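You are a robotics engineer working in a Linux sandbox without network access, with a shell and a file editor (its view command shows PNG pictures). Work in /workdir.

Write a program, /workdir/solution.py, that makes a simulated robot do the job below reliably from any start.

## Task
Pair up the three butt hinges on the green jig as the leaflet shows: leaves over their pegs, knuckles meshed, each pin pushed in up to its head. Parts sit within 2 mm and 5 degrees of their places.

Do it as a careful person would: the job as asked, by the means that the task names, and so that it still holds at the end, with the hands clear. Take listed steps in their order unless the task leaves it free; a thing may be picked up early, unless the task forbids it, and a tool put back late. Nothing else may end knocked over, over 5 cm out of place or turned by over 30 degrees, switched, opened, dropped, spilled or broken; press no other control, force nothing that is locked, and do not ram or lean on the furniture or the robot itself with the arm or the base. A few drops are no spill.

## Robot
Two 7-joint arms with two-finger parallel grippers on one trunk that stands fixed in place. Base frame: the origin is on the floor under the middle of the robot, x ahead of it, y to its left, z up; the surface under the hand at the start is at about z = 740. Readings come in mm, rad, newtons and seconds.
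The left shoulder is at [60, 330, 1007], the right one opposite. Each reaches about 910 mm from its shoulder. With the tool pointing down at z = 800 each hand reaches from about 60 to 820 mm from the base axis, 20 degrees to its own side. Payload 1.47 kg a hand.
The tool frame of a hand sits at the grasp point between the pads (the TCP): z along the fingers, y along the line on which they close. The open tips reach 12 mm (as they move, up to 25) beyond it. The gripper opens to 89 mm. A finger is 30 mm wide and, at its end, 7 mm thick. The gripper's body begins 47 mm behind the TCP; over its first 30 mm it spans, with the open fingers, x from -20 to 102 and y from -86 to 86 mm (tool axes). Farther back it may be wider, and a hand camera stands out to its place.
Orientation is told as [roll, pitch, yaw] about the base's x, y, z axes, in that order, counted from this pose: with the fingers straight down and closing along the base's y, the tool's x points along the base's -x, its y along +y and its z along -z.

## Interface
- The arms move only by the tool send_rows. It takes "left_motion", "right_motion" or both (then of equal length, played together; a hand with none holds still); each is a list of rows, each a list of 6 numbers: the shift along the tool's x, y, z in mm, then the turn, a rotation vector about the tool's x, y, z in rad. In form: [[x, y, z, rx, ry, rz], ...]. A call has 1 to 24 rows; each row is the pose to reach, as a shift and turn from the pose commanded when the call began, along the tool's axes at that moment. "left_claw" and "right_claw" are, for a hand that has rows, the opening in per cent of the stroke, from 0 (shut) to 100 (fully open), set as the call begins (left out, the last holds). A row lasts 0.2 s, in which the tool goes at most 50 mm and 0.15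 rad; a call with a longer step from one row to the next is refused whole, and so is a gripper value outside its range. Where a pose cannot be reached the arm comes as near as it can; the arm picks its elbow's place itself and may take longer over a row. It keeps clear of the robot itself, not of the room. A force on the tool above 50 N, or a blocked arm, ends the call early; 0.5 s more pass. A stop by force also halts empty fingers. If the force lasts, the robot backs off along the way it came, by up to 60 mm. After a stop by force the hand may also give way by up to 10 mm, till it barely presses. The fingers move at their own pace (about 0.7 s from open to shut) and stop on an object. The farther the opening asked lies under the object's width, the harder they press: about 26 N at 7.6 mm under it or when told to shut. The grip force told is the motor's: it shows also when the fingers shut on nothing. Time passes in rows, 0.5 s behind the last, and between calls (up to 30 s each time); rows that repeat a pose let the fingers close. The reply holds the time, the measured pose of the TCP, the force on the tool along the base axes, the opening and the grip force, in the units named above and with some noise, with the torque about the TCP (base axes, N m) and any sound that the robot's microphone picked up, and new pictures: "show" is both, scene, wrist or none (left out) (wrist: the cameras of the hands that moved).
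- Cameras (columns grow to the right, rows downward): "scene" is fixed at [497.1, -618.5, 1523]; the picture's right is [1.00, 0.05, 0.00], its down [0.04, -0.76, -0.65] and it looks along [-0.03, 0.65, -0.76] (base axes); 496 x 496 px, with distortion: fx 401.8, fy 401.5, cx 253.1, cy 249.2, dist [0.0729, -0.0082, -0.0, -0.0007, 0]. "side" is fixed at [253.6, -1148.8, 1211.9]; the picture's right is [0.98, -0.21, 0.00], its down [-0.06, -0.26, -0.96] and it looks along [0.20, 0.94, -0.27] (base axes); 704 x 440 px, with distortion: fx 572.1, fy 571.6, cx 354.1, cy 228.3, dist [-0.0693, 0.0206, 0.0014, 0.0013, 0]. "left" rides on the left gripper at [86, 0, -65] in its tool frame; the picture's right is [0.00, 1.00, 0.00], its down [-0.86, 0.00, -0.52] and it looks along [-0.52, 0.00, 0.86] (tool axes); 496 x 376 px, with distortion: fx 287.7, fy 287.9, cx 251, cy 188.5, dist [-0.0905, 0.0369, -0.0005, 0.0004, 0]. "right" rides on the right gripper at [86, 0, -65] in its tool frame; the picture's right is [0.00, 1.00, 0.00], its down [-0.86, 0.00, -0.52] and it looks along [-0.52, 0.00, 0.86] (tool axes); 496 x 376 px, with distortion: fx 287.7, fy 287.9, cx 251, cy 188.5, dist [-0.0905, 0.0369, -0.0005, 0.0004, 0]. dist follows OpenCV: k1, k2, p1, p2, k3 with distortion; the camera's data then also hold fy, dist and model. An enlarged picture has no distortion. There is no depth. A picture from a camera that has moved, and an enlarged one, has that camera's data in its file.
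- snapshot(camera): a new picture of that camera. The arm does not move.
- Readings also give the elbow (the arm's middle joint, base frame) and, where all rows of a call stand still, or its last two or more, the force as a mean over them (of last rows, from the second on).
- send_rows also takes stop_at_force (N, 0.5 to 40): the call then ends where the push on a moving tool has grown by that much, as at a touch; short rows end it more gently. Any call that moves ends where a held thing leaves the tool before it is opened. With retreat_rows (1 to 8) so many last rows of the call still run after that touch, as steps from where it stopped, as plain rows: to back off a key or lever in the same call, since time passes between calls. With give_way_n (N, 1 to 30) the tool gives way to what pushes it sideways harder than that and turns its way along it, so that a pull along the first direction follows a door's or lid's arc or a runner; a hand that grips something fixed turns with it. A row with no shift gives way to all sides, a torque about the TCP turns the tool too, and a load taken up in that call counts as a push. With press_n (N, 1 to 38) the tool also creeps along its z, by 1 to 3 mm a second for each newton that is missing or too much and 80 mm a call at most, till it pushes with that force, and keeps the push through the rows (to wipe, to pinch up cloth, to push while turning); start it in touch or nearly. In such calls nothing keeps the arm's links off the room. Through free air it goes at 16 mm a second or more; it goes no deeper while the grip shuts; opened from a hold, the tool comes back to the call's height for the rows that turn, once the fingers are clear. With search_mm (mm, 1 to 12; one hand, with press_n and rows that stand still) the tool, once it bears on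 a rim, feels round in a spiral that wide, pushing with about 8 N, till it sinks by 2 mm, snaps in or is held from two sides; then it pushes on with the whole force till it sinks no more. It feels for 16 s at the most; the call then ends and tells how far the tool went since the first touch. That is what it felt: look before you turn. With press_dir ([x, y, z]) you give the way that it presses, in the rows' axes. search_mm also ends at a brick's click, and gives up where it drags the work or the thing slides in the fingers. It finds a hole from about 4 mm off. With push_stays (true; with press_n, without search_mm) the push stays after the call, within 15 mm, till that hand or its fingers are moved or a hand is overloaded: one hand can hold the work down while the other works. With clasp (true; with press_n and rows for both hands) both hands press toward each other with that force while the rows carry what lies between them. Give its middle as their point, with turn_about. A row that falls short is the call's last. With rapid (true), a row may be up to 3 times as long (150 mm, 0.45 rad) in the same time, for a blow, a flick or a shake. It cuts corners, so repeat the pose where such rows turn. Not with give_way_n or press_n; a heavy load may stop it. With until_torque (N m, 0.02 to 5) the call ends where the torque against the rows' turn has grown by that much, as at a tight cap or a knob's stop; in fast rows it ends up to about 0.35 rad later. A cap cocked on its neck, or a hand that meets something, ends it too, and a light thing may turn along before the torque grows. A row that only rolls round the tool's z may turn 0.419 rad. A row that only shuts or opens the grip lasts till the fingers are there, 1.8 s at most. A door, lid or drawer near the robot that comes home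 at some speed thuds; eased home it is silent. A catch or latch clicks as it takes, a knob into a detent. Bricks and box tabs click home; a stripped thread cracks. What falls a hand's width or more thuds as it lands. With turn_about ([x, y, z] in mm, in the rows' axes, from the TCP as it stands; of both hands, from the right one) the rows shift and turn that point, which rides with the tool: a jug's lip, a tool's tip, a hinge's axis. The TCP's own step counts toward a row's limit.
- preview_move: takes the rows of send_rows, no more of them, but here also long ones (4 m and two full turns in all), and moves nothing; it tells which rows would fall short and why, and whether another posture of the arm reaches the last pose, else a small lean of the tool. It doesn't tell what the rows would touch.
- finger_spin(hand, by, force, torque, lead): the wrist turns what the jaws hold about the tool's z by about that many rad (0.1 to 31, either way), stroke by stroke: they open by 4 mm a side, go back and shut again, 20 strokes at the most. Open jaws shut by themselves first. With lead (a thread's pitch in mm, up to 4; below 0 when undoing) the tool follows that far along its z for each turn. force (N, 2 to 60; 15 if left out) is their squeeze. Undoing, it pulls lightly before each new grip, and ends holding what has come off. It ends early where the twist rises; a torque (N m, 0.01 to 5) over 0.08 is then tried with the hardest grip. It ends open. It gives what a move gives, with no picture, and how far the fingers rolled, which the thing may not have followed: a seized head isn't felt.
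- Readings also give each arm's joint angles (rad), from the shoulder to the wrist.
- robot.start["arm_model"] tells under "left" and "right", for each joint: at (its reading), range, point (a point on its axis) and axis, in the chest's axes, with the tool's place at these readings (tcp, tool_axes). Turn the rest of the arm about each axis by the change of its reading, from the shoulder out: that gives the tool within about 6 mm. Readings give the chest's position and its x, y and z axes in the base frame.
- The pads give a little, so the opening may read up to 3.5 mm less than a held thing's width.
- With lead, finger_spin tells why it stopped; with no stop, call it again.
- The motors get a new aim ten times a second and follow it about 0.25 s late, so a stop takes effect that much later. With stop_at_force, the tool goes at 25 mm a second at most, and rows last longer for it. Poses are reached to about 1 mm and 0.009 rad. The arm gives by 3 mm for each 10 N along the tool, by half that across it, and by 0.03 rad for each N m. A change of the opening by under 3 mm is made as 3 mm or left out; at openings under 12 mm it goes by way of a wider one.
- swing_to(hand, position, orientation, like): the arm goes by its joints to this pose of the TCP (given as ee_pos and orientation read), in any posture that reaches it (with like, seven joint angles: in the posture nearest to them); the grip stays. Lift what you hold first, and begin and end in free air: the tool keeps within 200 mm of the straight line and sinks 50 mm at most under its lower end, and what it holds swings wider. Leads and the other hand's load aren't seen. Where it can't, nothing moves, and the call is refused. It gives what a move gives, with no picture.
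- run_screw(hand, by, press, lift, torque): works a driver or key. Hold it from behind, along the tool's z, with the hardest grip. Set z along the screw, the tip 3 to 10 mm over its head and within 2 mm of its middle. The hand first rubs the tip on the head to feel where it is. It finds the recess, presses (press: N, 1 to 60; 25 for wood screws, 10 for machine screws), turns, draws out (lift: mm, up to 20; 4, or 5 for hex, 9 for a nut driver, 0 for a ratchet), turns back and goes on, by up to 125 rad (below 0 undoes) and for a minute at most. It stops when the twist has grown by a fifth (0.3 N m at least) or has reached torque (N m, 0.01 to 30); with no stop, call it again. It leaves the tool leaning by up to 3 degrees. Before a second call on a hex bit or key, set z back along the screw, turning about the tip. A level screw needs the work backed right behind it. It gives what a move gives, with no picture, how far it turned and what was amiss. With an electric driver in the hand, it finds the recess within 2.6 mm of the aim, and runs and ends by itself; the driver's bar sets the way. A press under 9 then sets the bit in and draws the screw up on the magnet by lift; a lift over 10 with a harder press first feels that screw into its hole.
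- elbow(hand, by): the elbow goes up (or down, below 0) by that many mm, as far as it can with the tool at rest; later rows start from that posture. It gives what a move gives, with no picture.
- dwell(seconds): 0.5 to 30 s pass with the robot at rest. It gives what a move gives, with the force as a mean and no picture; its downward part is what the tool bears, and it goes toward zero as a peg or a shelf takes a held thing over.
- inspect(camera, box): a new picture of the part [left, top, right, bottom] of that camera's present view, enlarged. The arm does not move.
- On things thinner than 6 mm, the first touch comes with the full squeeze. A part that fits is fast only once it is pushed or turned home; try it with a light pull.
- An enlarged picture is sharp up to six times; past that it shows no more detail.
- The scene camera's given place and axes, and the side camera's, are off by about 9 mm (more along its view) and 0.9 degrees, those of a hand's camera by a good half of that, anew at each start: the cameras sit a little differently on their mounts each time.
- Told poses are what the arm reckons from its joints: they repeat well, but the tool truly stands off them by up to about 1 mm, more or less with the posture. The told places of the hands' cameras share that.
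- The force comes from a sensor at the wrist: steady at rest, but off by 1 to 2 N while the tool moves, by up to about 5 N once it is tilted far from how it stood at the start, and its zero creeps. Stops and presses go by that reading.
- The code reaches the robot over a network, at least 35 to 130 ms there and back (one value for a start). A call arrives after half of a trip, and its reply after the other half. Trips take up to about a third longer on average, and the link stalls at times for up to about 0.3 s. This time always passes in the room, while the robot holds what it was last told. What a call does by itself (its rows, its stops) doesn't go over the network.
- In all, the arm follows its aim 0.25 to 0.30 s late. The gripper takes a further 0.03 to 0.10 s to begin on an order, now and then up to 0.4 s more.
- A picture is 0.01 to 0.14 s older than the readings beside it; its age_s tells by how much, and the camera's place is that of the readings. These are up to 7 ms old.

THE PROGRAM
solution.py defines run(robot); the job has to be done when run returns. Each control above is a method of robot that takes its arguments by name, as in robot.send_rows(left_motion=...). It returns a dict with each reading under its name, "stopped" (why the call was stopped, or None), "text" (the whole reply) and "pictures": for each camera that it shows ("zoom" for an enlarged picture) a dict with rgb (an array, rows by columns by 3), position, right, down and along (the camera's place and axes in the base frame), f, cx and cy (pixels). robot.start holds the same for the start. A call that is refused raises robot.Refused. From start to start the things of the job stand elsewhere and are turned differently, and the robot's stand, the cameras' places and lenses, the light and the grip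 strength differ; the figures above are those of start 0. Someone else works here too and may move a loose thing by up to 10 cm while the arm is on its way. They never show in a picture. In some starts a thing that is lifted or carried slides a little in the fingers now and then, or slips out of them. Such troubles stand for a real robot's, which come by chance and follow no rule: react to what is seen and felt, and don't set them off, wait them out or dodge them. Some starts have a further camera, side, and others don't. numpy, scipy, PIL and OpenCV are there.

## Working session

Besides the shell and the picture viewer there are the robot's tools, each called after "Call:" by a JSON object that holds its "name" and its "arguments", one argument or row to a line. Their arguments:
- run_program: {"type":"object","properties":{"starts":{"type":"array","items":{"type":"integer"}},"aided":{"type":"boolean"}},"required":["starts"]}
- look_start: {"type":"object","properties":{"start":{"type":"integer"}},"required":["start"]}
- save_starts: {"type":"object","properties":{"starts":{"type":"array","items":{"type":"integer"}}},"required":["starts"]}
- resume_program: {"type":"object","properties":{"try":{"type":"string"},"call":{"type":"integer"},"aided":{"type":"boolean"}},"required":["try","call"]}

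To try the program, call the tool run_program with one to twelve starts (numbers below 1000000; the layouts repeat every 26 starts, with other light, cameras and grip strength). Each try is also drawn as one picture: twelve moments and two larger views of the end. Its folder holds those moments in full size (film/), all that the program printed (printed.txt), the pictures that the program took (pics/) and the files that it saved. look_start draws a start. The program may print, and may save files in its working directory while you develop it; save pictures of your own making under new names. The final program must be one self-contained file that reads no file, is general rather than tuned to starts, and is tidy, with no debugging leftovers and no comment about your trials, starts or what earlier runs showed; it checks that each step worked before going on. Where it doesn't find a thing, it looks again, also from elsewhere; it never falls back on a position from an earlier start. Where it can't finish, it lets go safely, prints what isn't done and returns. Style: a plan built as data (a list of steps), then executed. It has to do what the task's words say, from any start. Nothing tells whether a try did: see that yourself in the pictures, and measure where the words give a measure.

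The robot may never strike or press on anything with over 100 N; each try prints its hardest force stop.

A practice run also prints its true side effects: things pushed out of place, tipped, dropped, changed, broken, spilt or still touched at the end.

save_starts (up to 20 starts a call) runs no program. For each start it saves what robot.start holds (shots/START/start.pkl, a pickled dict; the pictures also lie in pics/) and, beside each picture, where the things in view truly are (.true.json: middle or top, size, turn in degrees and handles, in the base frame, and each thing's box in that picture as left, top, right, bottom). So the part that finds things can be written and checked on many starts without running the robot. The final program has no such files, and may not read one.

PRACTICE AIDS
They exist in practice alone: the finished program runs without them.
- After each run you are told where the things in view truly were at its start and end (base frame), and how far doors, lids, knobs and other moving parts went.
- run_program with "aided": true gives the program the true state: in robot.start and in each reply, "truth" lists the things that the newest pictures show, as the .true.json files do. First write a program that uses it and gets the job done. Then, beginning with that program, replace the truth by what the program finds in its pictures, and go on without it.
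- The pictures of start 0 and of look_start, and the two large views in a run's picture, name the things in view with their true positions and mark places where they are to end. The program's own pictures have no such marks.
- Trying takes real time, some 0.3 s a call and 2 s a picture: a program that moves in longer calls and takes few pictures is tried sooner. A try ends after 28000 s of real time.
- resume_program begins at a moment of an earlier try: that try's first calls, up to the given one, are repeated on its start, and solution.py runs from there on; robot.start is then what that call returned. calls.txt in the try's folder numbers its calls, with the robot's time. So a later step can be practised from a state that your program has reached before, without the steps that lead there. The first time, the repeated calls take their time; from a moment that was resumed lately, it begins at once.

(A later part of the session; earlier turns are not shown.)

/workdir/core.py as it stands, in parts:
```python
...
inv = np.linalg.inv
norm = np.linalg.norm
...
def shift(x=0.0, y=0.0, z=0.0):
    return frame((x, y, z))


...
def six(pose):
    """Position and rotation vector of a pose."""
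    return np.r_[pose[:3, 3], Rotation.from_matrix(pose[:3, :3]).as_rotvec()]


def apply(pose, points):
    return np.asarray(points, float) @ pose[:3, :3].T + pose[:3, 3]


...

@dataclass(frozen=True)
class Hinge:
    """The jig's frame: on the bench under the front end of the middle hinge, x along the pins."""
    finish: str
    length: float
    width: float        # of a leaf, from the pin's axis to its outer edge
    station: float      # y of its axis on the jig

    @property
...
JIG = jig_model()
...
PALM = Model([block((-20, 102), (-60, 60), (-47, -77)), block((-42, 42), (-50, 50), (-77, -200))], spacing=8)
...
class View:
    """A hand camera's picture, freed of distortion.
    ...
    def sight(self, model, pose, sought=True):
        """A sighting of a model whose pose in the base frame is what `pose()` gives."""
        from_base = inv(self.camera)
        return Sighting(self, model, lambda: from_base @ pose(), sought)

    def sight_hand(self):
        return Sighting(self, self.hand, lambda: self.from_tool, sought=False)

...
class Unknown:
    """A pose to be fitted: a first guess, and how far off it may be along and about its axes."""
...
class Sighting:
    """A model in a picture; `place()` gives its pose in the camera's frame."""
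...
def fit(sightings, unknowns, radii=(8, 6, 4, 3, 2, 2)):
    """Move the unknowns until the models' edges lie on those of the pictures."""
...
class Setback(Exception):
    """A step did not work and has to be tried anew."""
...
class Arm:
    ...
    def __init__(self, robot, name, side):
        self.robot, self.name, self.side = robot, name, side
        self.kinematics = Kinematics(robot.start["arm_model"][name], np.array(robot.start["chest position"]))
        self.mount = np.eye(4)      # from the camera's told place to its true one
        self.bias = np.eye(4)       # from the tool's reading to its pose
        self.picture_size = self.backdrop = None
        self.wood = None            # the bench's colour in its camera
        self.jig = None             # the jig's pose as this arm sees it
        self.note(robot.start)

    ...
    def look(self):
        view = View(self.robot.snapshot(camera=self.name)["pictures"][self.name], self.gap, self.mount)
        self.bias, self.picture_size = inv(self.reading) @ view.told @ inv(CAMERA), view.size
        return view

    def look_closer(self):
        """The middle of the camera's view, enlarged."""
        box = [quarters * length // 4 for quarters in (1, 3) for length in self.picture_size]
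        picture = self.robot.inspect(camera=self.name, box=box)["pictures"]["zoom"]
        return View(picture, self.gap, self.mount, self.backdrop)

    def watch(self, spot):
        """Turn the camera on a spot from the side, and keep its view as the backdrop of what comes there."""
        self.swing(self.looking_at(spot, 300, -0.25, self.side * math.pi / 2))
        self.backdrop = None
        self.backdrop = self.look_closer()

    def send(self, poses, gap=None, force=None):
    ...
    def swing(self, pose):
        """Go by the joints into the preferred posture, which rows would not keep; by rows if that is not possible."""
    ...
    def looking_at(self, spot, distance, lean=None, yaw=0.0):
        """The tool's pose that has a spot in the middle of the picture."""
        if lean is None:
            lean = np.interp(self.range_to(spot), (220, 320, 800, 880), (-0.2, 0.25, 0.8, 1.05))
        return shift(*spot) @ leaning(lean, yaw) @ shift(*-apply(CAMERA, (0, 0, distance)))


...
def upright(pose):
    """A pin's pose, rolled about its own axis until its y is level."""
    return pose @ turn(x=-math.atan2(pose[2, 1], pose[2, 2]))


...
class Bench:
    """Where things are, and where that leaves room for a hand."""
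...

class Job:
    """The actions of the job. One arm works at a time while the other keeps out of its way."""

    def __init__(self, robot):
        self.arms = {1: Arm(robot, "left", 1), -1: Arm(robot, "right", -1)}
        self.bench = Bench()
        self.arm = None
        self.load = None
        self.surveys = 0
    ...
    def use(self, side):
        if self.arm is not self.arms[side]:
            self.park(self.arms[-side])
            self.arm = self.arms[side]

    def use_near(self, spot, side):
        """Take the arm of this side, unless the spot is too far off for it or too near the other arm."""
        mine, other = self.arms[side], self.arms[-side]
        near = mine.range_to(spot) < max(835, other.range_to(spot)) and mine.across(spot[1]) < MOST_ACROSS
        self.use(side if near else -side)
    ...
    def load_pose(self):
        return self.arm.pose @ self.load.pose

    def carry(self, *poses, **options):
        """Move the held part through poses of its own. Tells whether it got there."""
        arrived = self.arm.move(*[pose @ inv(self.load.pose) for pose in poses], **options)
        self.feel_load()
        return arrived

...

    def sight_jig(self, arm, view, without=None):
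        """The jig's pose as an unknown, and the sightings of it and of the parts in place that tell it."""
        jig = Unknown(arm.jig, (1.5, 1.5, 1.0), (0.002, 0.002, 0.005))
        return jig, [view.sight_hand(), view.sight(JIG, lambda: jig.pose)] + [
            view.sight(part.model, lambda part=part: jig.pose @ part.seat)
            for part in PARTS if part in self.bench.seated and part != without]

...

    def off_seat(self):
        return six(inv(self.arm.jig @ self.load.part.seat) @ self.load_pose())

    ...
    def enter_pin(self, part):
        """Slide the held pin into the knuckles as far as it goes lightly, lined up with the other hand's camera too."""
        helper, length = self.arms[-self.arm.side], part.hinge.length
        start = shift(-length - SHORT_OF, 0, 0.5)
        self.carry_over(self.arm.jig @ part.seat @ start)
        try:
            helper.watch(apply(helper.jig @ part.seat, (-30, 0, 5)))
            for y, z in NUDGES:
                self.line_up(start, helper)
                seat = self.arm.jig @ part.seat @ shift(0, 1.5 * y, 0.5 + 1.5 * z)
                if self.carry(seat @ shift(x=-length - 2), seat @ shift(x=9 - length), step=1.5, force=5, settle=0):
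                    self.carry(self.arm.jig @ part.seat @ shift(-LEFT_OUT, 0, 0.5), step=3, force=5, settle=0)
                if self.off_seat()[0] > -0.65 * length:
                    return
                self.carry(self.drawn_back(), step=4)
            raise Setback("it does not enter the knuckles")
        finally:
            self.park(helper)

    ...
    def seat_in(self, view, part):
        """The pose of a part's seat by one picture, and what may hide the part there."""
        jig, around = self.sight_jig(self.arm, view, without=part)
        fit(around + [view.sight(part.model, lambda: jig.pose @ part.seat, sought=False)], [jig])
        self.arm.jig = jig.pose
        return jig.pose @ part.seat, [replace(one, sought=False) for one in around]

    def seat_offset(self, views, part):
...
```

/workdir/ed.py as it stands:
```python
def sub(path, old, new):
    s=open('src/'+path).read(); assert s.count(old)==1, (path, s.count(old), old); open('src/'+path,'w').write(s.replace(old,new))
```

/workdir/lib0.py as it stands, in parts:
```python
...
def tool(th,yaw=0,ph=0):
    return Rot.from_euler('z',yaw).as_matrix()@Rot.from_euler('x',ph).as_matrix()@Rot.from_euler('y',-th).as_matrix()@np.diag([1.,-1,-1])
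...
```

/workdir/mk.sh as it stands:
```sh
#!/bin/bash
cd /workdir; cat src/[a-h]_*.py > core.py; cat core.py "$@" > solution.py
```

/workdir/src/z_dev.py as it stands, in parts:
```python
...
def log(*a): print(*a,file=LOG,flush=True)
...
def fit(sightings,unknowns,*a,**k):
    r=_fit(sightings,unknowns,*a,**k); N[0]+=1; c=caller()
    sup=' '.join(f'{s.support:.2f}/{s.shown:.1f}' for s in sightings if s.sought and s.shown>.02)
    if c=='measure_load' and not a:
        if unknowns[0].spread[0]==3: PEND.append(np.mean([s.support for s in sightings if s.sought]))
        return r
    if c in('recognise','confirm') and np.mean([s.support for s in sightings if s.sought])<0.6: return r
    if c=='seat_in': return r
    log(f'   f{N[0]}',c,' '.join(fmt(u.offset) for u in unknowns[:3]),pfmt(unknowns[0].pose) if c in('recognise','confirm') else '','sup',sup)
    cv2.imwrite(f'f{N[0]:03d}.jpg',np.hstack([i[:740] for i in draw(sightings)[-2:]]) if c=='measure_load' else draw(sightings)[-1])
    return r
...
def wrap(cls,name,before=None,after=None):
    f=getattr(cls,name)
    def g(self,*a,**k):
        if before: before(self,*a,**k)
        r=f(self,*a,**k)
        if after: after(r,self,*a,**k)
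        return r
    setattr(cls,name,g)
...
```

View /workdir/v/t38.png

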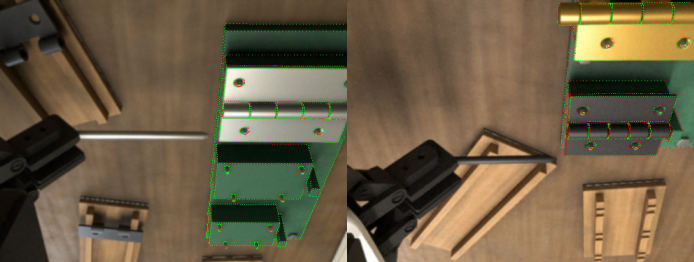

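```bash
cd /workdir && python - <<'E'
from ed import sub
s=open('src/g_job.py').read()
i=s.index('    def sight_jig'); j=s.index('    def off_seat')
s=s[:i]+'''    def sight_jig(self, view, guess, without=None):
        """The jig's pose as an unknown, and the sightings of it and of the parts in place that tell it."""
        jig = Unknown(guess, (1.5, 1.5, 1.0), (0.002, 0.002, 0.005))
        return jig, [view.sight(JIG, lambda: jig.pose)] + [
            view.sight(part.model, lambda part=part: jig.pose @ part.seat)
            for part in PARTS if part in self.bench.seated and part != without]

    def locate_jig(self, view, guess, screens=(), without=None):
        """The jig's pose by a picture. An arm's error changes with its posture, so the guess may be some way off."""
        best = 0.4, None
        for off in sorted(product(range(-8, 9, 4), repeat=2), key=norm):
            jig, seen = self.sight_jig(view, shift(*view.camera[:3, :2] @ off) @ guess, without)
            fit([*seen, view.sight_hand(), *screens], [jig])
            support = sum(one.support * one.shown for one in seen) / (sum(one.shown for one in seen) + 0.01)
            best = max(best, (support, jig.pose), key=itemgetter(0))
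            if support > 0.68:
                break
        if best[1] is None:
            raise Setback("the jig is not clearly seen")
        return best[1]

    def watch(self, helper, spot):
        """Have the idle arm turn its camera on a spot from the side."""
        helper.swing(helper.looking_at(spot, 300, -0.25, helper.side * math.pi / 2))
        backdrop = helper.look_closer()
        return Watch(helper, backdrop, self.locate_jig(backdrop, helper.jig))

    def measure_load(self, watch=None):
        """See how the part sits in the fingers, where it may have slid, and where the jig is from here."""
        arm, load, view = self.arm, self.load, self.arm.look()
        held = Sighting(view, load.part.model, lambda: view.from_tool @ load.pose, sought=False)
        jig, around = self.sight_jig(view, self.locate_jig(view, arm.jig, [held]))
        jigs, hands, cameras = [jig], [view.sight_hand()], [(view, load.part.model, lambda: view.from_tool)]
        if watch:
            beside = watch.arm.look_closer(watch.backdrop)
            same_jig, more = self.sight_jig(beside, watch.jig)
            jigs, around = jigs + [same_jig], around + more
            cameras.append((beside, load.part.centre_line,
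                            lambda: inv(beside.camera) @ same_jig.pose @ inv(jig.pose) @ arm.pose))
            hands += [Sighting(beside, model, cameras[1][2], sought=False) for model in (view.hand, PALM)]

        def sight_load(hold):
            return [Sighting(one, model, lambda tool=tool: tool() @ hold.pose) for one, model, tool in cameras]

        best = 0.4, None
        for slide in (0, -5, 5):
            hold = Unknown(load.pose @ shift(x=slide), (3, 1, 2), (0.03, 0.06, 0.02))
            seen = sight_load(hold)
            fit(seen + hands, [hold])
            if seen[0].support > best[0] + 0.05:
                best = seen[0].support, hold
        if (hold := best[1]) is None:
            raise Setback("it is not clearly seen in the fingers")
        fit(around + hands + sight_load(hold), jigs + [hold], (3, 2))
        arm.jig = jig.pose
        load.pose = inv(arm.pose) @ upright(arm.pose @ hold.pose) if load.part.is_pin else hold.pose

    def line_up(self, offset, watch=None):
        """Bring the held part to an offset from its seat, by sight."""
        place = self.load.part.seat @ offset
        self.measure_load()
        for _ in range(4):
            self.carry(self.arm.jig @ place, step=10, settle=3)
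            self.measure_load(watch)
            error = six(inv(self.arm.jig @ place) @ self.load_pose())
            if norm(error[:3]) < 2 and norm(error[3:]) < 0.025:
                return
        raise Setback("it does not line up")

'''+s[j:]
open('src/g_job.py','w').write(s)
sub('g_job.py','''            helper.watch(apply(helper.jig @ part.seat, (-30, 0, 5)))
''','''            watch = self.watch(helper, apply(helper.jig @ part.seat, (-30, 0, 5)))
''')
sub('g_job.py','self.line_up(start, helper)','self.line_up(start, watch)')
sub('g_job.py','''        jig, around = self.sight_jig(self.arm, view, without=part)
        fit(around + [view.sight(part.model, lambda: jig.pose @ part.seat, sought=False)], [jig])
        self.arm.jig = jig.pose
        return jig.pose @ part.seat, [replace(one, sought=False) for one in around]
''','''        arm = self.arm
        screen = view.sight(part.model, lambda: arm.jig @ part.seat, sought=False)
        arm.jig = self.locate_jig(view, arm.jig, [screen], without=part)
        around = self.sight_jig(view, arm.jig, without=part)[1]
        return arm.jig @ part.seat, [view.sight_hand()] + [replace(one, sought=False) for one in around]
''')
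sub('g_job.py','''class Job:''','''@dataclass
class Watch:
    arm: Arm
    backdrop: View      # what its camera showed before the part came
    jig: np.ndarray     # the jig's pose as it seems from there


class Job:''')
sub('e_motion.py','self.picture_size = self.backdrop = None','self.picture_size = None')
sub('e_motion.py','def look_closer(self):','def look_closer(self, backdrop=None):')
sub('e_motion.py','''self.mount, self.backdrop)

    def watch(self, spot):
        """Turn the camera on a spot from the side, and keep its view as the backdrop of what comes there."""
        self.swing(self.looking_at(spot, 300, -0.25, self.side * math.pi / 2))
        self.backdrop = None
        self.backdrop = self.look_closer()
''','''self.mount, backdrop)
''')
E
sed -i "s/if c=='seat_in': return r/if c=='locate_jig':\n        LAST['tries']=LAST.get('tries',0)+1; LAST['sup']=max(LAST.get('sup',0),sum(s.support*s.shown for s in sightings if s.sought)\/(sum(s.shown for s in sightings if s.sought)+.01)); return r/" src/z_dev.py
cat >> src/z_dev.py <<'E'
def _lj(r,s,view,guess,*a,**k):
    d=(r-guess)[:3,3]
    log(f'   JIG c{CALL[0]}',d.round(1),f"sup {LAST['sup']:.2f} tries {LAST['tries']}",'FAR' if LAST['tries']>1 else '')
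wrap(Job,'locate_jig',lambda *a,**k: LAST.update(tries=0,sup=0),_lj)
E
./mk.sh src/z_dev.py; awk 'length>120' core.py
cat > t39.py <<'E'
import pickle,sys,glob,numpy as np,cv2,time
from core import *
import core
rng=np.random.default_rng(int(sys.argv[1])); R={}
n=[0];sup=[];_f=core.fit
def f2(s,*a):
    _f(s,*a); sup.append(sum(x.support*x.shown for x in s if x.sought)/(sum(x.shown for x in s if x.sought)+.01))
core.fit=f2
job=Job.__new__(Job); job.bench=Bench()
for d in sorted(glob.glob('runs/05[12]*'))[int(sys.argv[1])::2]:
    P=[p for p in pickle.load(open(d+'/pics.pkl','rb')) if p['who'] in('measure_load','check','enter_pin')]
    for p in [P[i] for i in rng.permutation(len(P))[:14]]:
        zoom=not np.any(p['pic'].get('dist',0))
        if zoom and p['who']=='measure_load': continue
        v=View(p['pic'],p['gap'],p['mount']); job.bench.seated={PARTS[i] for i in p['seated']}
        sc=[Sighting(v,PARTS[p['load'][0]].model,lambda: v.from_tool@p['load'][1],False)] if p['load'] and not zoom else []
        sup.clear(); a=job.locate_jig(v,p['jig'],sc); s0=max(sup); t0=len(sup)
        o=rng.normal(0,1,3); o*=rng.uniform(3,7)/norm(o); sup.clear()
        try: b=job.locate_jig(v,shift(*o)@a,sc)
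        except Setback: b=a*0
        e=inv(v.camera)[:3,:3]@(apply(b,(30,0,34))-apply(a,(30,0,34)))
        R.setdefault(p['who'],[]).append((s0,t0,max(sup),len(sup),norm(e[:2]),abs(e[2])))
        if norm(e)>2.5: print(d,p['call'],p['who'],o.round(1),e.round(1),round(s0,2),round(max(sup),2),len(sup))
for k,v in R.items(): print(k,len(v)); print(np.percentile(v,[0,5,50,95,100],axis=0).round(2))
E
export OMP_NUM_THREADS=1 OPENBLAS_NUM_THREADS=1; (timeout 560 python t39.py 0 > t39_0.log 2>&1 &  timeout 560 python t39.py 1 > t39_1.log 2>&1; wait); cat t39_?.log
```

```text
runs/051_start61 48 measure_load [3.1 3.6 5. ] [-2.7  1.3 -4.6] 0.82 0.48 25
runs/051_start80 172 measure_load [2.2 0.4 6.6] [ 1.   0.1 -2.8] 0.72 0.57 25
measure_load 73
[[6.10e-01 1.00e+00 4.40e-01 1.00e+00 1.00e-02 0.00e+00]
 [6.40e-01 1.00e+00 5.00e-01 1.00e+00 2.00e-02 1.00e-02]
 [7.80e-01 1.00e+00 7.50e-01 5.00e+00 1.10e-01 1.20e-01]
 [8.90e-01 2.50e+01 8.90e-01 2.50e+01 1.10e+00 1.93e+00]
 [9.20e-01 2.50e+01 9.10e-01 2.50e+01 2.96e+00 4.58e+00]]
check 74
[[6.40e-01 1.00e+00 6.40e-01 1.00e+00 0.00e+00 0.00e+00]
 [7.10e-01 1.00e+00 7.00e-01 1.00e+00 1.00e-02 1.00e-02]
 [8.00e-01 1.00e+00 7.90e-01 2.00e+00 5.00e-02 8.00e-02]
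 [8.60e-01 1.00e+00 8.50e-01 8.00e+00 3.20e-01 5.20e-01]
 [8.80e-01 2.50e+01 8.60e-01 2.50e+01 1.03e+00 1.46e+00]]
enter_pin 6
[[0.74 1.   0.69 1.   0.04 0.03]
 [0.75 1.   0.69 1.   0.04 0.04]
 [0.82 1.   0.75 6.5  0.14 0.39]
 [0.88 1.   0.86 8.75 0.54 1.  ]
 [0.88 1.   0.88 9.   0.65 1.16]]
runs/051_start64 175 measure_load [-4.8  3.4 -2.4] [-1.6 -0.6  2.6] 0.81 0.43 25
runs/051_start64 103 measure_load [-3.  -1.3  5.5] [-1.3  1.1 -3.3] 0.82 0.51 25
runs/051_start83 170 measure_load [-2.5  2.1 -4. ] [-3.9 -1.3  5.1] 0.82 0.53 25
runs/052_start81 151 measure_load [ 0.2  4.7 -5. ] [-0.8 -0.5  2.8] 0.8 0.5 25
runs/052_start86 206 measure_load [-1.1  2.  -6.4] [-1.2 -1.6  4.3] 0.66 0.47 25
check 61
[[6.80e-01 1.00e+00 6.20e-01 1.00e+00 0.00e+00 0.00e+00]
 [7.20e-01 1.00e+00 6.90e-01 1.00e+00 1.00e-02 1.00e-02]
 [7.80e-01 1.00e+00 7.70e-01 3.00e+00 7.00e-02 1.00e-01]
 [8.20e-01 1.00e+00 8.10e-01 7.00e+00 3.20e-01 4.70e-01]
 [8.40e-01 2.50e+01 8.20e-01 2.50e+01 5.00e-01 1.08e+00]]
measure_load 65
[[5.80e-01 1.00e+00 4.30e-01 1.00e+00 1.00e-02 0.00e+00]
 [6.50e-01 1.00e+00 5.10e-01 1.00e+00 1.00e-02 1.00e-02]
 [7.70e-01 1.00e+00 7.20e-01 6.00e+00 7.00e-02 1.00e-01]
 [8.80e-01 2.50e+01 8.80e-01 2.50e+01 1.62e+00 2.76e+00]
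 [9.20e-01 2.50e+01 9.20e-01 2.50e+01 4.10e+00 5.06e+00]]
enter_pin 14
[[0.77 1.   0.68 2.   0.02 0.02]
 [0.79 1.   0.7  2.   0.06 0.07]
 [0.83 1.   0.8  5.5  0.18 0.41]
 [0.86 1.   0.85 8.   0.78 1.12]
 [0.86 1.   0.85 8.   1.27 1.33]]
```

```bash
cd /workdir; ls; ls src; wc -l src/*.py; cat mk.sh; ls runs | tail -5
```

```text
ba0.py
cal.pkl
core.py
core_old.py
dbg.py
dev.txt
ds.pkl
ds.py
ds2.py
e1.py
e2.py
ed.py
geo0.pkl
geo1.pkl
geofit.py
gfing.py
gjig.pkl
gjig.py
gleaf.py
gpin.py
he0.npy
helper.pkl
jl.py
lay.py
lib0.py
mk.sh
mont.py
off.py
old
pics
res.py
runs
shots
sim1.py
sim2.py
sim3.py
sim4.py
sim5.py
sim6.py
sim7.py
sim8.py
sim9.py
sm.sh
solution.py
src
start0
sv.sh
t1.py
t10.py
t11.py
t12.py
t13.py
t14.py
t15.py
t16.pkl
t16.py
t17.py
t18.py
t19.py
t2.py
t20.py
t21.py
t22.py
t23.py
t24.py
t25.log
t25.pkl
t25.py
t26.py
t27.py
t28.py
t29.py
t3.py
t30.py
t31.py
t32.py
t33.py
t34.py
t35.py
t36.py
t37.py
t38.py
t39.py
t39_0.log
t39_1.log
t4.py
t5.py
t6.py
t7.py
t8.py
t9.py
tri.py
v
a_geometry.py
b_arm.py
c_vision.py
d_search.py
dev_collect.py
e_motion.py
f_grips.py
g_job.py
h_plan.py
x1.py
x2.py
z_dev.py
z_drop.py
z_far.py
z_jam.py
z_move.py
z_resume.py
z_state.py
   339 src/a_geometry.py
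    58 src/b_arm.py
   187 src/c_vision.py
    99 src/d_search.py
    32 src/dev_collect.py
   101 src/e_motion.py
   252 src/f_grips.py
   592 src/g_job.py
    43 src/h_plan.py
    15 src/x1.py
    24 src/x2.py
   128 src/z_dev.py
    30 src/z_drop.py
     5 src/z_far.py
    22 src/z_jam.py
    18 src/z_move.py
    11 src/z_resume.py
     2 src/z_state.py
  1958 total
#!/bin/bash
cd /workdir; cat src/[a-h]_*.py > core.py; cat core.py "$@" > solution.py
052_start86
052_start87
052_start88
052_start89
052_start90
```

```bash
cd /workdir; cat src/g_job.py
```

```text
# ---------------------------------------------------------------- the job

CARRY_Z = 802.0         # a carried part's underside passes over everything at this height
CLEAR_Z = 880.0         # and the empty tool at this one
SLANTS = ((0.5, 0), (-0.5, 0), (0, -0.45), (0, 0.45))
NUDGES = ((0, 0), (0.8, 0), (-0.8, 0), (0, 0.8), (0, -0.8))


@dataclass
class Load:
    part: Part
    grip: Grip
    pose: np.ndarray    # of the part, in the tool's frame


@dataclass
class Watch:
    arm: Arm
    backdrop: View      # what its camera showed before the part came
    jig: np.ndarray     # the jig's pose as it seems from there


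class Job:
    """The actions of the job. One arm works at a time while the other keeps out of its way."""

    def __init__(self, robot):
        self.arms = {1: Arm(robot, "left", 1), -1: Arm(robot, "right", -1)}
        self.bench = Bench()
        self.arm = None
        self.load = None
        self.surveys = 0

    # -- getting about

    def use(self, side):
        if self.arm is not self.arms[side]:
            self.park(self.arms[-side])
            self.arm = self.arms[side]

    def use_near(self, spot, side):
        """Take the arm of this side, unless the spot is too far off for it or too near the other arm."""
        mine, other = self.arms[side], self.arms[-side]
        near = mine.range_to(spot) < max(835, other.range_to(spot)) and mine.across(spot[1]) < MOST_ACROSS
        self.use(side if near else -side)

    def rise(self, arm):
        if arm.pose[2, 3] < CLEAR_Z - 2:
            arm.move(drawn_up(arm.pose, CLEAR_Z - arm.pose[2, 3]), step=12, settle=0)

    def park(self, arm):
        self.rise(arm)
        arm.swing(shift(400, np.clip(arm.jig[1, 3] + arm.side * PARKED, -430, 430), 1060) @ leaning(0.3))

    def travel(self, pose, gap=STROKE):
        """Bring the empty hand to a pose above the things."""
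        self.rise(self.arm)
        if not (self.arm.swing(lifted(pose, max(0, CLEAR_Z - pose[2, 3]))) and self.arm.move(pose, gap=gap)):
            raise Setback("the hand does not get there")

    def viewpoint(self, spot, distance, slant=(0, 0)):
        """The tool's pose for a picture of a spot, tipped about the spot's x and y by `slant`."""
        spot = np.array([spot[0], min(spot[1], self.bench.wall - 145), 765])
        return shift(*spot) @ turn(*slant) @ shift(*-spot) @ self.arm.looking_at(spot, distance)

    def look_at(self, spot, distance, slant=(0, 0)):
        self.travel(self.viewpoint(spot, distance, slant))
        return self.arm.look()

    def look_aslant(self, spot, count):
        slants = [slant for slant in SLANTS if self.bench.ease(self.arm, self.viewpoint(spot, 230, slant)) > 0.5]
        return [self.look_at(spot, 230, slant) for slant in slants[:count]]

    # -- getting to know the bench

    def find_jig(self):
        x, y = ((520, 230), (600, 170), (450, 300))[self.surveys % 3]
        self.surveys += 1
        found = []
        for arm in self.arms.values():
            arm.swing(shift(x, arm.side * y, 1090) @ leaning(0.54))
            view = arm.look()
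            arm.wood = wood_colour(view)
            found.append(match_jig(view, arm.wood))
        score, jig = max(found, key=lambda match: match[0])
        if score < 0.25:
            raise Setback("the jig is not to be seen")
        for arm in self.arms.values():
            arm.jig = jig

    def calibrate(self, side):
        """Find how the camera sits on the hand, from three pictures of the jig and the fingers."""
        self.use(side)
        arm, views = self.arm, []
        for yaw, lean, distance, aside, gap in ((0, 0.85, 290, 0, STROKE), (0.3, 0.6, 230, 60, STROKE),
                                                (-0.6, 0.7, 240, 40, 45)):
            self.travel(arm.looking_at(apply(arm.jig, (50, side * aside, 30)), distance, lean, side * yaw), gap)
            views.append(arm.look())
            if len(views) == 1:
                arm.jig = match_jig(views[0], arm.wood)[1]
        mount = shift_by_fingers(views[1:])
        views[0].remount(mount)
        jig_support, fingers_support, mount, jig = fit_mount(views, mount, match_jig(views[0], arm.wood)[1])
        if jig_support < 0.6 or fingers_support < 0.3:
            raise Setback("the fingers and the jig are not clearly seen")
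        arm.mount, arm.jig = mount, jig

    def take_stock(self, side):
        """Note roughly where the parts of one side lie, and on the left where the wall stands."""
        self.use(side)
        arm, views = self.arm, []
        for x in (520, 400):
            self.travel(shift(x, np.clip(arm.jig[1, 3] + side * 260, -330, 330), 1070) @ leaning(0.54))
            views.append(arm.look())
        if side > 0:
            self.bench.wall = wall_beside(views[0], arm.wood, arm.jig)
        for part in PARTS:
            if (part.side > 0) == (side > 0):
                found = [match_part([view], arm.wood, part, part.racked, known=[(LEAFLET, arm.jig)]) for view in views]
                score, self.bench.lies[part] = max(sum(found, []), key=itemgetter(0))
                if score > 0.2:
                    self.bench.racks[part] = self.bench.lies[part]

    # -- finding a loose part

    def screens(self, view):
        """What may hide a part in a picture."""
        return [view.sight_hand()] + [view.sight(model, lambda pose=pose: pose, sought=False)
                                      for model, pose in self.bench.fixtures(self.arm.jig)]

    def matches(self, part, views, rest, count, cells):
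        found = match_part(views, self.arm.wood, part, rest, count, cells, self.bench.mates(self.arm.jig, part))
        return [pose for score, pose in found if score > 0.25 and on_bench(part.middle(pose), self.arm.jig)]

    def ways_to_lie(self, part, views):
        """Lists of poses at which the part may lie in some pictures, each with whether it would lie level."""
        for rest in (part.racked, part.flat):
            yield self.matches(part, views, rest, 2, 300), True
        seat = self.arm.jig @ part.seat
        if not part.is_pin and norm((self.bench.lies[part] - seat)[:3, 3]) < 40:
            yield [seat, lifted(seat, PEG_HEIGHT)], False
        for height in (6, 16, 28, 42):
            found = self.matches(part, views, lifted(part.flat, height), 2, 300)
            yield [pose @ tilt for pose in found for tilt in part.tilts], False
        if not part.is_pin:
            for height, roll in product((20, 32), (1.1, -1.1, 1.9, -1.9, 2.3, -2.3)):
                on_edge = shift(z=BENCH_Z + height) @ turn(x=roll) @ shift(*-part.model.middle)
                found = self.matches(part, views, on_edge, 1, 300)
                yield [shift(y=aside) @ pose for pose in found for aside in (0, 8, -8)], False

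    def likeness(self, part, views, guesses, level=False):
        """(quality, pose) of the part's best fit to some pictures, starting from each of the guesses."""
        screens, best = [screen for view in views for screen in self.screens(view)], (0.0, None)
        fixed = self.bench.fixtures(self.arm.jig) + [(LEAFLET, self.arm.jig)]
        for guess in guesses:
            lie = Unknown(guess, (4, 4, 1 if level else 6), (0.005, 0.005, 0.06) if level else 0.15)
            seen = [view.sight(part.model, lambda: lie.pose) for view in views]
            fit(seen + screens, [lie], (5, 4, 3, 2, 2) if level else (8, 6, 5, 4, 3, 2, 2))
            quality = np.mean([one.support * min(1, 0.25 + one.shown) for one in seen]) + 0.04 * level
            if quality > best[0] and self.bench.apart(part.model, lie.pose, fixed) > -2:
                best = quality, upright(lie.pose) if part.is_pin else lie.pose
        return best

    def recognise(self, part, views):
        """(quality, pose) of what looks most like the part in two pictures."""
        best = 0.0, None
        for guesses, level in self.ways_to_lie(part, views):
            best = max(best, self.likeness(part, views, guesses, level), key=itemgetter(0))
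            if best[0] > 0.8:
                break
        return best

    def confirm(self, part, views, pose):
        """(quality, pose) after slanted looks, which tell a leaf's faces apart; none if it is the other leaf."""
        spot, other, best = part.middle(pose), part.other_leaf, (0.0, pose)
        rivals = [rival for rival in self.matches(other, views, other.racked, 2, 300)
                  if not part.is_pin and norm(other.middle(rival) - spot) < 30]
        views = views + self.look_aslant(spot, 2)
        for _ in range(3):
            best = max(best, self.likeness(part, views, [best[1] @ tilt for tilt in part.tilts]), key=itemgetter(0))
        return best if self.likeness(other, views, rivals, level=True)[0] < best[0] + 0.05 else (0.0, None)

    def examine(self, part, guess):
        """Look at a place from either side of the part's length; its pose if it is there, else None."""
        for _ in range(2):
            spot, across = part.middle(guess), turn(z=heading(guess))[:3, 1]
            self.use_near(spot, part.side or -1)
            spot[1] = min(spot[1], self.bench.wall - 180)
            views = [self.look_at(spot + aside * across, 230) for aside in (35, -35)]
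            quality, pose = self.recognise(part, views)
            if quality < 0.35:
                return None
            if norm((part.middle(pose) - part.middle(guess))[:2]) < 50 and abs(across @ pose[:3, 0]) < 0.6:
                break
            guess = pose
        if quality < 0.78 or part in self.bench.handled:
            quality, pose = self.confirm(part, views, pose)
        return pose if quality > 0.63 else None

    def guesses(self, part):
        """Where the part was last, then what looks like it round there, then anywhere on the bench."""
        yield self.bench.lies[part]
        last = part.middle(self.bench.lies[part])[:2]
        lookouts = np.array(list(product((450, 660), self.arm.jig[1, 3] + np.array([-400, -130, 130, 400]))))
        for spot in [last] + sorted(lookouts, key=lambda spot: norm(spot - last)):
            self.use_near(spot, part.side or -1)
            with suppress(Setback):
                yield from self.matches(part, [self.look_at(spot, 330)], lifted(part.flat, 14), 3, 560)

    def find(self, part):
        tried = []
        for guess in self.guesses(part):
            if all(norm((part.middle(guess) - spot)[:2]) > 20 for spot in tried[1:]):
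                tried.append(part.middle(guess))
                with suppress(Setback):
                    if (pose := self.examine(part, guess)) is not None:
                        above = underside(part.model, pose) - BENCH_Z
                        self.bench.lies[part] = lifted(pose, -above) if above < 2.5 else pose
                        return
        raise Setback("it is not to be seen")

    # -- handling a part

    def load_pose(self):
        return self.arm.pose @ self.load.pose

    def carry(self, *poses, **options):
        """Move the held part through poses of its own. Tells whether it got there."""
        arrived = self.arm.move(*[pose @ inv(self.load.pose) for pose in poses], **options)
        self.feel_load()
        return arrived

    def feel_load(self):
        load = self.load
        self.bench.lies[load.part] = self.load_pose()
        if self.arm.gap < load.grip.width - 5 or "left the tool" in (self.arm.stopped or ""):
            self.load = None
            self.arm.set_gap(load.grip.width + load.grip.spare)
            raise Setback("it slipped out of the fingers")

    def at_height(self, pose, height):
        """A pose of the held part, raised or lowered until its underside is at this height."""
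        return lifted(pose, height - underside(self.load.part.model, pose))

    def carry_over(self, pose):
        """Bring the held part over a pose of its own, low over the things if it can."""
        far = norm(six(inv(self.load_pose()) @ pose)[3:]) > 1.1
        if not ((not far and self.carry_low(pose)) or self.carry_high(pose)):
            raise Setback("the hand does not get there with it")

    def carry_low(self, pose):
        arm, load = self.arm, self.load
        self.carry(self.at_height(self.load_pose(), CARRY_Z), step=15, settle=0)
        corners = np.vstack([apply(load.pose, load.part.model.corners), hand_model(round(arm.gap)).corners])
        goal = self.at_height(pose, CARRY_Z) @ inv(load.pose)
        arrived = arm.swing(goal) if arm.dip(goal, corners) < 4 else arm.move(goal, step=25)
        self.feel_load()
        return arrived

    def carry_high(self, pose):
        """Go by way of an easy posture, from which the wrist can turn either way."""
        self.carry(self.at_height(self.load_pose(), CLEAR_Z), step=15, settle=0)
        between = (self.load_pose()[:3, 3] + pose[:3, 3]) / 2
        for goal in (self.viewpoint(between, 300), self.at_height(pose, CLEAR_Z) @ inv(self.load.pose)):
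            arrived = self.arm.swing(goal)
            self.feel_load()
        return arrived and self.carry(self.at_height(pose, CARRY_Z), step=15)

    def grasp(self, part, grip):
        """Take hold of a part whose pose is known, after a closer look at it."""
        arm, lie = self.arm, self.bench.lies[part]
        pose = lie @ grip.pose
        self.travel(drawn_up(pose, max(45, CLEAR_Z - pose[2, 3])), grip.width + grip.spare)
        if not arm.move(drawn_up(pose, 22), step=15):
            raise Setback("the hand does not get there")
        view, closer = arm.look(), Unknown(lie, (2, 2, 1.2), (0.01, 0.01, 0.03))
        seen = view.sight(part.model, lambda: closer.pose)
        fit([seen] + self.screens(view), [closer], (6, 4, 3, 2, 2))
        if seen.support < 0.4:
            raise Setback("it is not where it was")
        lie = self.bench.lies[part] = closer.pose
        if not arm.move(lie @ grip.pose, step=3, force=5) and norm((arm.pose - lie @ grip.pose)[:3, 3]) > 2:
            self.bench.failed.append(pose)
            raise Setback("the fingers met something")
        held = inv(arm.pose) @ lie
        arm.set_gap(0)
        if abs(arm.gap - grip.width) > 3:
            arm.set_gap(grip.width + grip.spare)
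            self.bench.failed.append(pose)
            raise Setback("the fingers missed it")
        self.load = Load(part, grip, held)

    def release(self, backward=False):
        arm = self.arm
        arm.set_gap(arm.gap + self.load.grip.spare + 1)
        self.load = None
        arm.move(arm.pose @ shift(z=-35) if backward else drawn_up(arm.pose, 18), step=6, settle=0)

    def pick_up(self, part):
        """Lift a part that was just found, or else push it clear. Tells whether it is held in a fitting grip."""
        bench, sides = self.bench, (self.arm.side, -self.arm.side)
        for choice, side in product((bench.fitting_grip, bench.righting_grip, bench.any_grip), sides):
            if grip := choice(self.arms[side], part):
                self.use(side)
                self.grasp(part, grip)
                self.carry(lifted(self.load_pose(), 10), step=4, settle=0)
                return choice == bench.fitting_grip
        for side in sides:
            if push := bench.way_out(self.arms[side], part):
                self.use(side)
                self.push_clear(part, *push)
                return False
        raise Setback("there is no room to grip it")

    def push_clear(self, part, start, end):
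        self.travel(drawn_up(start, 45), 0)
        if not self.arm.move(start, step=4, force=5):
            self.bench.failed.append(start)
            raise Setback("the fingers met something")
        self.arm.move(end, step=4, force=8)
        self.bench.lies[part] = self.arm.pose @ inv(start) @ self.bench.lies[part]

    def set_down(self, pose):
        """Lower the held part to a pose, or until it touches something, and let it go."""
        self.carry(lifted(pose, -1), step=2, force=4)
        self.release(backward=True)

    def put_down(self):
        """Lay the held part on a clear place of the bench."""
        pose = self.bench.clear_place(self.arm, self.load.part, self.load.grip)
        self.carry_over(pose)
        self.carry(lifted(pose, 20), step=15, settle=0)
        self.set_down(pose)

    def fetch(self, part):
        """Have the part in a fitting grip, by way of the bench if need be, unless it turns out to be in its place."""
        for _ in range(5):
            if self.load:
                self.put_down()
            self.find(part)
            if part not in self.bench.handled and abs(self.bench.lies[part][2, 3] - part.racked[2, 3]) < 3:
                self.bench.racks[part] = self.bench.lies[part]
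            self.bench.handled.add(part)
            offset = inv(self.arm.jig @ part.seat) @ self.bench.lies[part]
            settled = entered(part, offset) if part.is_pin else in_place(part, six(offset))
            if settled or self.pick_up(part):
                return
        raise Setback("there is no grip that would put it in place")

    # -- working at the jig

    def sight_jig(self, view, guess, without=None):
        """The jig's pose as an unknown, and the sightings of it and of the parts in place that tell it."""
        jig = Unknown(guess, (1.5, 1.5, 1.0), (0.002, 0.002, 0.005))
        return jig, [view.sight(JIG, lambda: jig.pose)] + [
            view.sight(part.model, lambda part=part: jig.pose @ part.seat)
            for part in PARTS if part in self.bench.seated and part != without]

    def locate_jig(self, view, guess, screens=(), without=None):
        """The jig's pose by a picture. An arm's error changes with its posture, so the guess may be some way off."""
        best = 0.4, None
        for off in sorted(product(range(-8, 9, 4), repeat=2), key=norm):
            jig, seen = self.sight_jig(view, shift(*view.camera[:3, :2] @ off) @ guess, without)
            fit([*seen, view.sight_hand(), *screens], [jig])
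            support = sum(one.support * one.shown for one in seen) / (sum(one.shown for one in seen) + 0.01)
            best = max(best, (support, jig.pose), key=itemgetter(0))
            if support > 0.68:
                break
        if best[1] is None:
            raise Setback("the jig is not clearly seen")
        return best[1]

    def watch(self, helper, spot):
        """Have the idle arm turn its camera on a spot from the side."""
        helper.swing(helper.looking_at(spot, 300, -0.25, helper.side * math.pi / 2))
        backdrop = helper.look_closer()
        return Watch(helper, backdrop, self.locate_jig(backdrop, helper.jig))

    def measure_load(self, watch=None):
        """See how the part sits in the fingers, where it may have slid, and where the jig is from here."""
        arm, load, view = self.arm, self.load, self.arm.look()
        held = Sighting(view, load.part.model, lambda: view.from_tool @ load.pose, sought=False)
        jig, around = self.sight_jig(view, self.locate_jig(view, arm.jig, [held]))
        jigs, hands, cameras = [jig], [view.sight_hand()], [(view, load.part.model, lambda: view.from_tool)]
        if watch:
            beside = watch.arm.look_closer(watch.backdrop)
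            same_jig, more = self.sight_jig(beside, watch.jig)
            jigs, around = jigs + [same_jig], around + more
            cameras.append((beside, load.part.centre_line,
                            lambda: inv(beside.camera) @ same_jig.pose @ inv(jig.pose) @ arm.pose))
            hands += [Sighting(beside, model, cameras[1][2], sought=False) for model in (view.hand, PALM)]

        def sight_load(hold):
            return [Sighting(one, model, lambda tool=tool: tool() @ hold.pose) for one, model, tool in cameras]

        best = 0.4, None
        for slide in (0, -5, 5):
            hold = Unknown(load.pose @ shift(x=slide), (3, 1, 2), (0.03, 0.06, 0.02))
            seen = sight_load(hold)
            fit(seen + hands, [hold])
            if seen[0].support > best[0] + 0.05:
                best = seen[0].support, hold
        if (hold := best[1]) is None:
            raise Setback("it is not clearly seen in the fingers")
        fit(around + hands + sight_load(hold), jigs + [hold], (3, 2))
        arm.jig = jig.pose
        load.pose = inv(arm.pose) @ upright(arm.pose @ hold.pose) if load.part.is_pin else hold.pose

    def line_up(self, offset, watch=None):
        """Bring the held part to an offset from its seat, by sight."""
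        place = self.load.part.seat @ offset
        self.measure_load()
        for _ in range(4):
            self.carry(self.arm.jig @ place, step=10, settle=3)
            self.measure_load(watch)
            error = six(inv(self.arm.jig @ place) @ self.load_pose())
            if norm(error[:3]) < 2 and norm(error[3:]) < 0.025:
                return
        raise Setback("it does not line up")

    def off_seat(self):
        return six(inv(self.arm.jig @ self.load.part.seat) @ self.load_pose())

    def lower_leaf(self, part):
        self.carry_over(self.arm.jig @ part.seat)
        for x, y in NUDGES:
            self.line_up(shift(z=15))
            seat = self.arm.jig @ part.seat @ shift(x, y)
            self.carry(lifted(seat, 13), lifted(seat, self.bench.release_height(part)), step=1.2, force=6)
            if self.off_seat()[2] < 5.5:
                return
            self.carry(lifted(self.load_pose(), 15 - self.off_seat()[2]), step=3)
        raise Setback("it does not go over its pegs")

    def drawn_back(self):
        """The held pin's pose once it is drawn straight back out of the knuckles."""
        return self.load_pose() @ shift(x=-self.off_seat()[0] - self.load.part.hinge.length - SHORT_OF)

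    def enter_pin(self, part):
        """Slide the held pin into the knuckles as far as it goes lightly, lined up with the other hand's camera too."""
        helper, length = self.arms[-self.arm.side], part.hinge.length
        start = shift(-length - SHORT_OF, 0, 0.5)
        self.carry_over(self.arm.jig @ part.seat @ start)
        try:
            watch = self.watch(helper, apply(helper.jig @ part.seat, (-30, 0, 5)))
            for y, z in NUDGES:
                self.line_up(start, watch)
                seat = self.arm.jig @ part.seat @ shift(0, 1.5 * y, 0.5 + 1.5 * z)
                if self.carry(seat @ shift(x=-length - 2), seat @ shift(x=9 - length), step=1.5, force=5, settle=0):
                    self.carry(self.arm.jig @ part.seat @ shift(-LEFT_OUT, 0, 0.5), step=3, force=5, settle=0)
                if self.off_seat()[0] > -0.65 * length:
                    return
                self.carry(self.drawn_back(), step=4)
            raise Setback("it does not enter the knuckles")
        finally:
            self.park(helper)

    def push_home(self, part, out):
        """Push a pin that stands `out` from its seat with the shut fingers, until its head bears on the knuckle."""
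        arm, seat = self.arm, self.arm.jig @ part.seat
        behind = seat @ shift(x=-out - 7)
        nose = self.bench.choose(arm, part, map(nose_on_head, (0.45, 0.6, 0.75, 0.3, 0.15)), [behind, seat])
        if not nose:
            raise Setback("there is no room behind it")
        self.travel(drawn_up(behind @ nose.pose, 45), 0)
        if not arm.move(behind @ nose.pose, step=5, force=5):
            raise Setback("the hand does not get behind it")
        if arm.move(seat @ shift(x=-max(3, out / 8)) @ nose.pose, step=4, force=14, settle=0):
            arm.move(seat @ shift(x=3) @ nose.pose, step=1.5, force=7)
        else:
            self.bench.jammed.add(part)
        arm.move(shift(x=-8) @ arm.pose, step=4, settle=0)

    def seat_in(self, view, part):
        """The pose of a part's seat by one picture, and what may hide the part there."""
        arm = self.arm
        screen = view.sight(part.model, lambda: arm.jig @ part.seat, sought=False)
        arm.jig = self.locate_jig(view, arm.jig, [screen], without=part)
        around = self.sight_jig(view, arm.jig, without=part)[1]
        return arm.jig @ part.seat, [view.sight_hand()] + [replace(one, sought=False) for one in around]

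    def seat_offset(self, views, part):
        """How far a part is off its seat in some pictures, the last from above; None if it is not seen there."""
        seats, screens = zip(*(self.seat_in(view, part) for view in views))
        if not part.is_pin:
            lies, radii, best = [Unknown(np.eye(4), 2, 0.03)], (8, 6, 4, 3, 2, 2), (0.6, None)
        elif (reach := sticking_out(views[-1], part, seats[-1])) > 8:
            lies = [Unknown(shift(x=HEAD_LENGTH - reach + x), (2, 0.4, 0.4), 0.004) for x in (-1, 0, 1, 2)]
            radii, best = (3, 2, 2), (0.25, None)
        else:
            return None
        for lie in lies:
            seen = [view.sight(part.model, lambda seat=seat: seat @ lie.pose) for view, seat in zip(views, seats)]
            fit(sum(screens, seen), [lie], radii)
            if (support := min(one.support for one in seen)) > best[0]:
                best = support, six(lie.pose)
        return best[1]

    def check(self, hinge, parts):
        """Parts that do not show in their places, not even with a second look, count as loose. Gives the pictures."""
        spot = apply(self.arm.jig, (hinge.length / 2 - 20, hinge.station, 0))
        self.use_near(spot, self.arm.side)
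        views = [self.look_at(spot, 200)]
        for part in parts:
            offset = self.seat_offset(views, part)
            if not in_place(part, offset) and len(views) == 1:
                views = self.look_aslant(spot, 1) + views
                offset = self.seat_offset(views, part)
            if not in_place(part, offset):
                self.bench.seated.discard(part)
                raise Setback(f"the {part} is not in its place")
            self.bench.seated.add(part)
            self.bench.lies[part] = self.arm.jig @ part.seat
        return views

    def lay_leaf(self, part):
        self.fetch(part)
        if self.load:
            self.lower_leaf(part)
            self.release()
        beside = [leaf for leaf in part.hinge.leaves if leaf in self.bench.seated and leaf != part]
        self.check(part.hinge, beside + [part])

    def in_bore(self, part):
        """How far a pin that was left in the knuckles stands out from its seat; None if it is not there."""
        if self.load or not entered(part, inv(self.arm.jig @ part.seat) @ self.bench.lies[part]):
            return None
        views = self.check(part.hinge, part.hinge.leaves)
        offset = self.seat_offset(views, part)
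        if offset is not None and offset[0] < -1.5 * LEFT_OUT:      # from above, one on the bench would look the same
            offset = self.seat_offset(self.look_aslant(part.middle(self.arm.jig @ part.seat), 1) + views, part)
        return None if offset is None else max(0, -offset[0])

    def draw_out(self, part, out):
        """Take a pin that has jammed by its head again, and draw it out of the knuckles."""
        self.bench.jammed.discard(part)
        self.bench.lies[part] = self.arm.jig @ part.seat @ shift(x=-out)
        if not (grip := self.bench.fitting_grip(self.arm, part)):
            raise Setback("there is no room to grip it")
        self.grasp(part, grip)
        if not self.carry(self.drawn_back(), step=3, force=12):
            self.release()
            raise Setback("it is stuck")

    def insert_pin(self, part):
        out = self.in_bore(part)
        if out is None or (out > LEFT_OUT and part in self.bench.jammed):
            if out is None:
                self.fetch(part)
            else:
                self.draw_out(part, out)
            if self.load:
                self.enter_pin(part)
                self.release()
            if (out := self.in_bore(part)) is None:
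                raise Setback("it is not in the knuckles")
        self.push_home(part, out)
        self.inspect(part.hinge)

    def inspect(self, hinge):
        self.check(hinge, hinge.leaves + (Part(hinge, 0),))

    def let_go(self):
        """Put down whatever is held and take both hands away."""
        for way in (self.put_down, lambda: self.set_down(self.at_height(self.load_pose(), BENCH_Z))):
            if self.load:
                with suppress(Setback, self.arm.robot.Refused):
                    way()
        if self.arm:
            self.park(self.arm)


def on_bench(spot, jig):
    """Whether a spot lies on the stretch of bench that belongs to the jig."""
    return 270 < spot[0] < 880 and spot[1] > jig[1, 3] - 520


def entered(pin, pose):
    """Whether, by its pose in the frame of its seat, a pin has its tip in the knuckles."""
    x, y, z = apply(pose, (pin.hinge.length, 0, 0))
    return 0 < x < pin.hinge.length + 10 and math.hypot(y, z) < 5


def in_place(part, offset):
    """Whether, by its offset from the seat, a pin is in up to its head or a leaf is down over both its pegs."""
    if offset is None:
        return False
    if part.is_pin:
        return -1 < offset[0] < 4.5 and norm(offset[1:3]) < 2      # a head whose end is in shade seems to be farther in
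    moves = apply(frame(offset[:3], offset[3:]), part.model.corners) - part.model.corners
    return norm(moves[:, :2], axis=1).max() < 2.3 and -5 < moves[:, 2].min() and moves[:, 2].max() < 0.55 * PEG_HEIGHT
```

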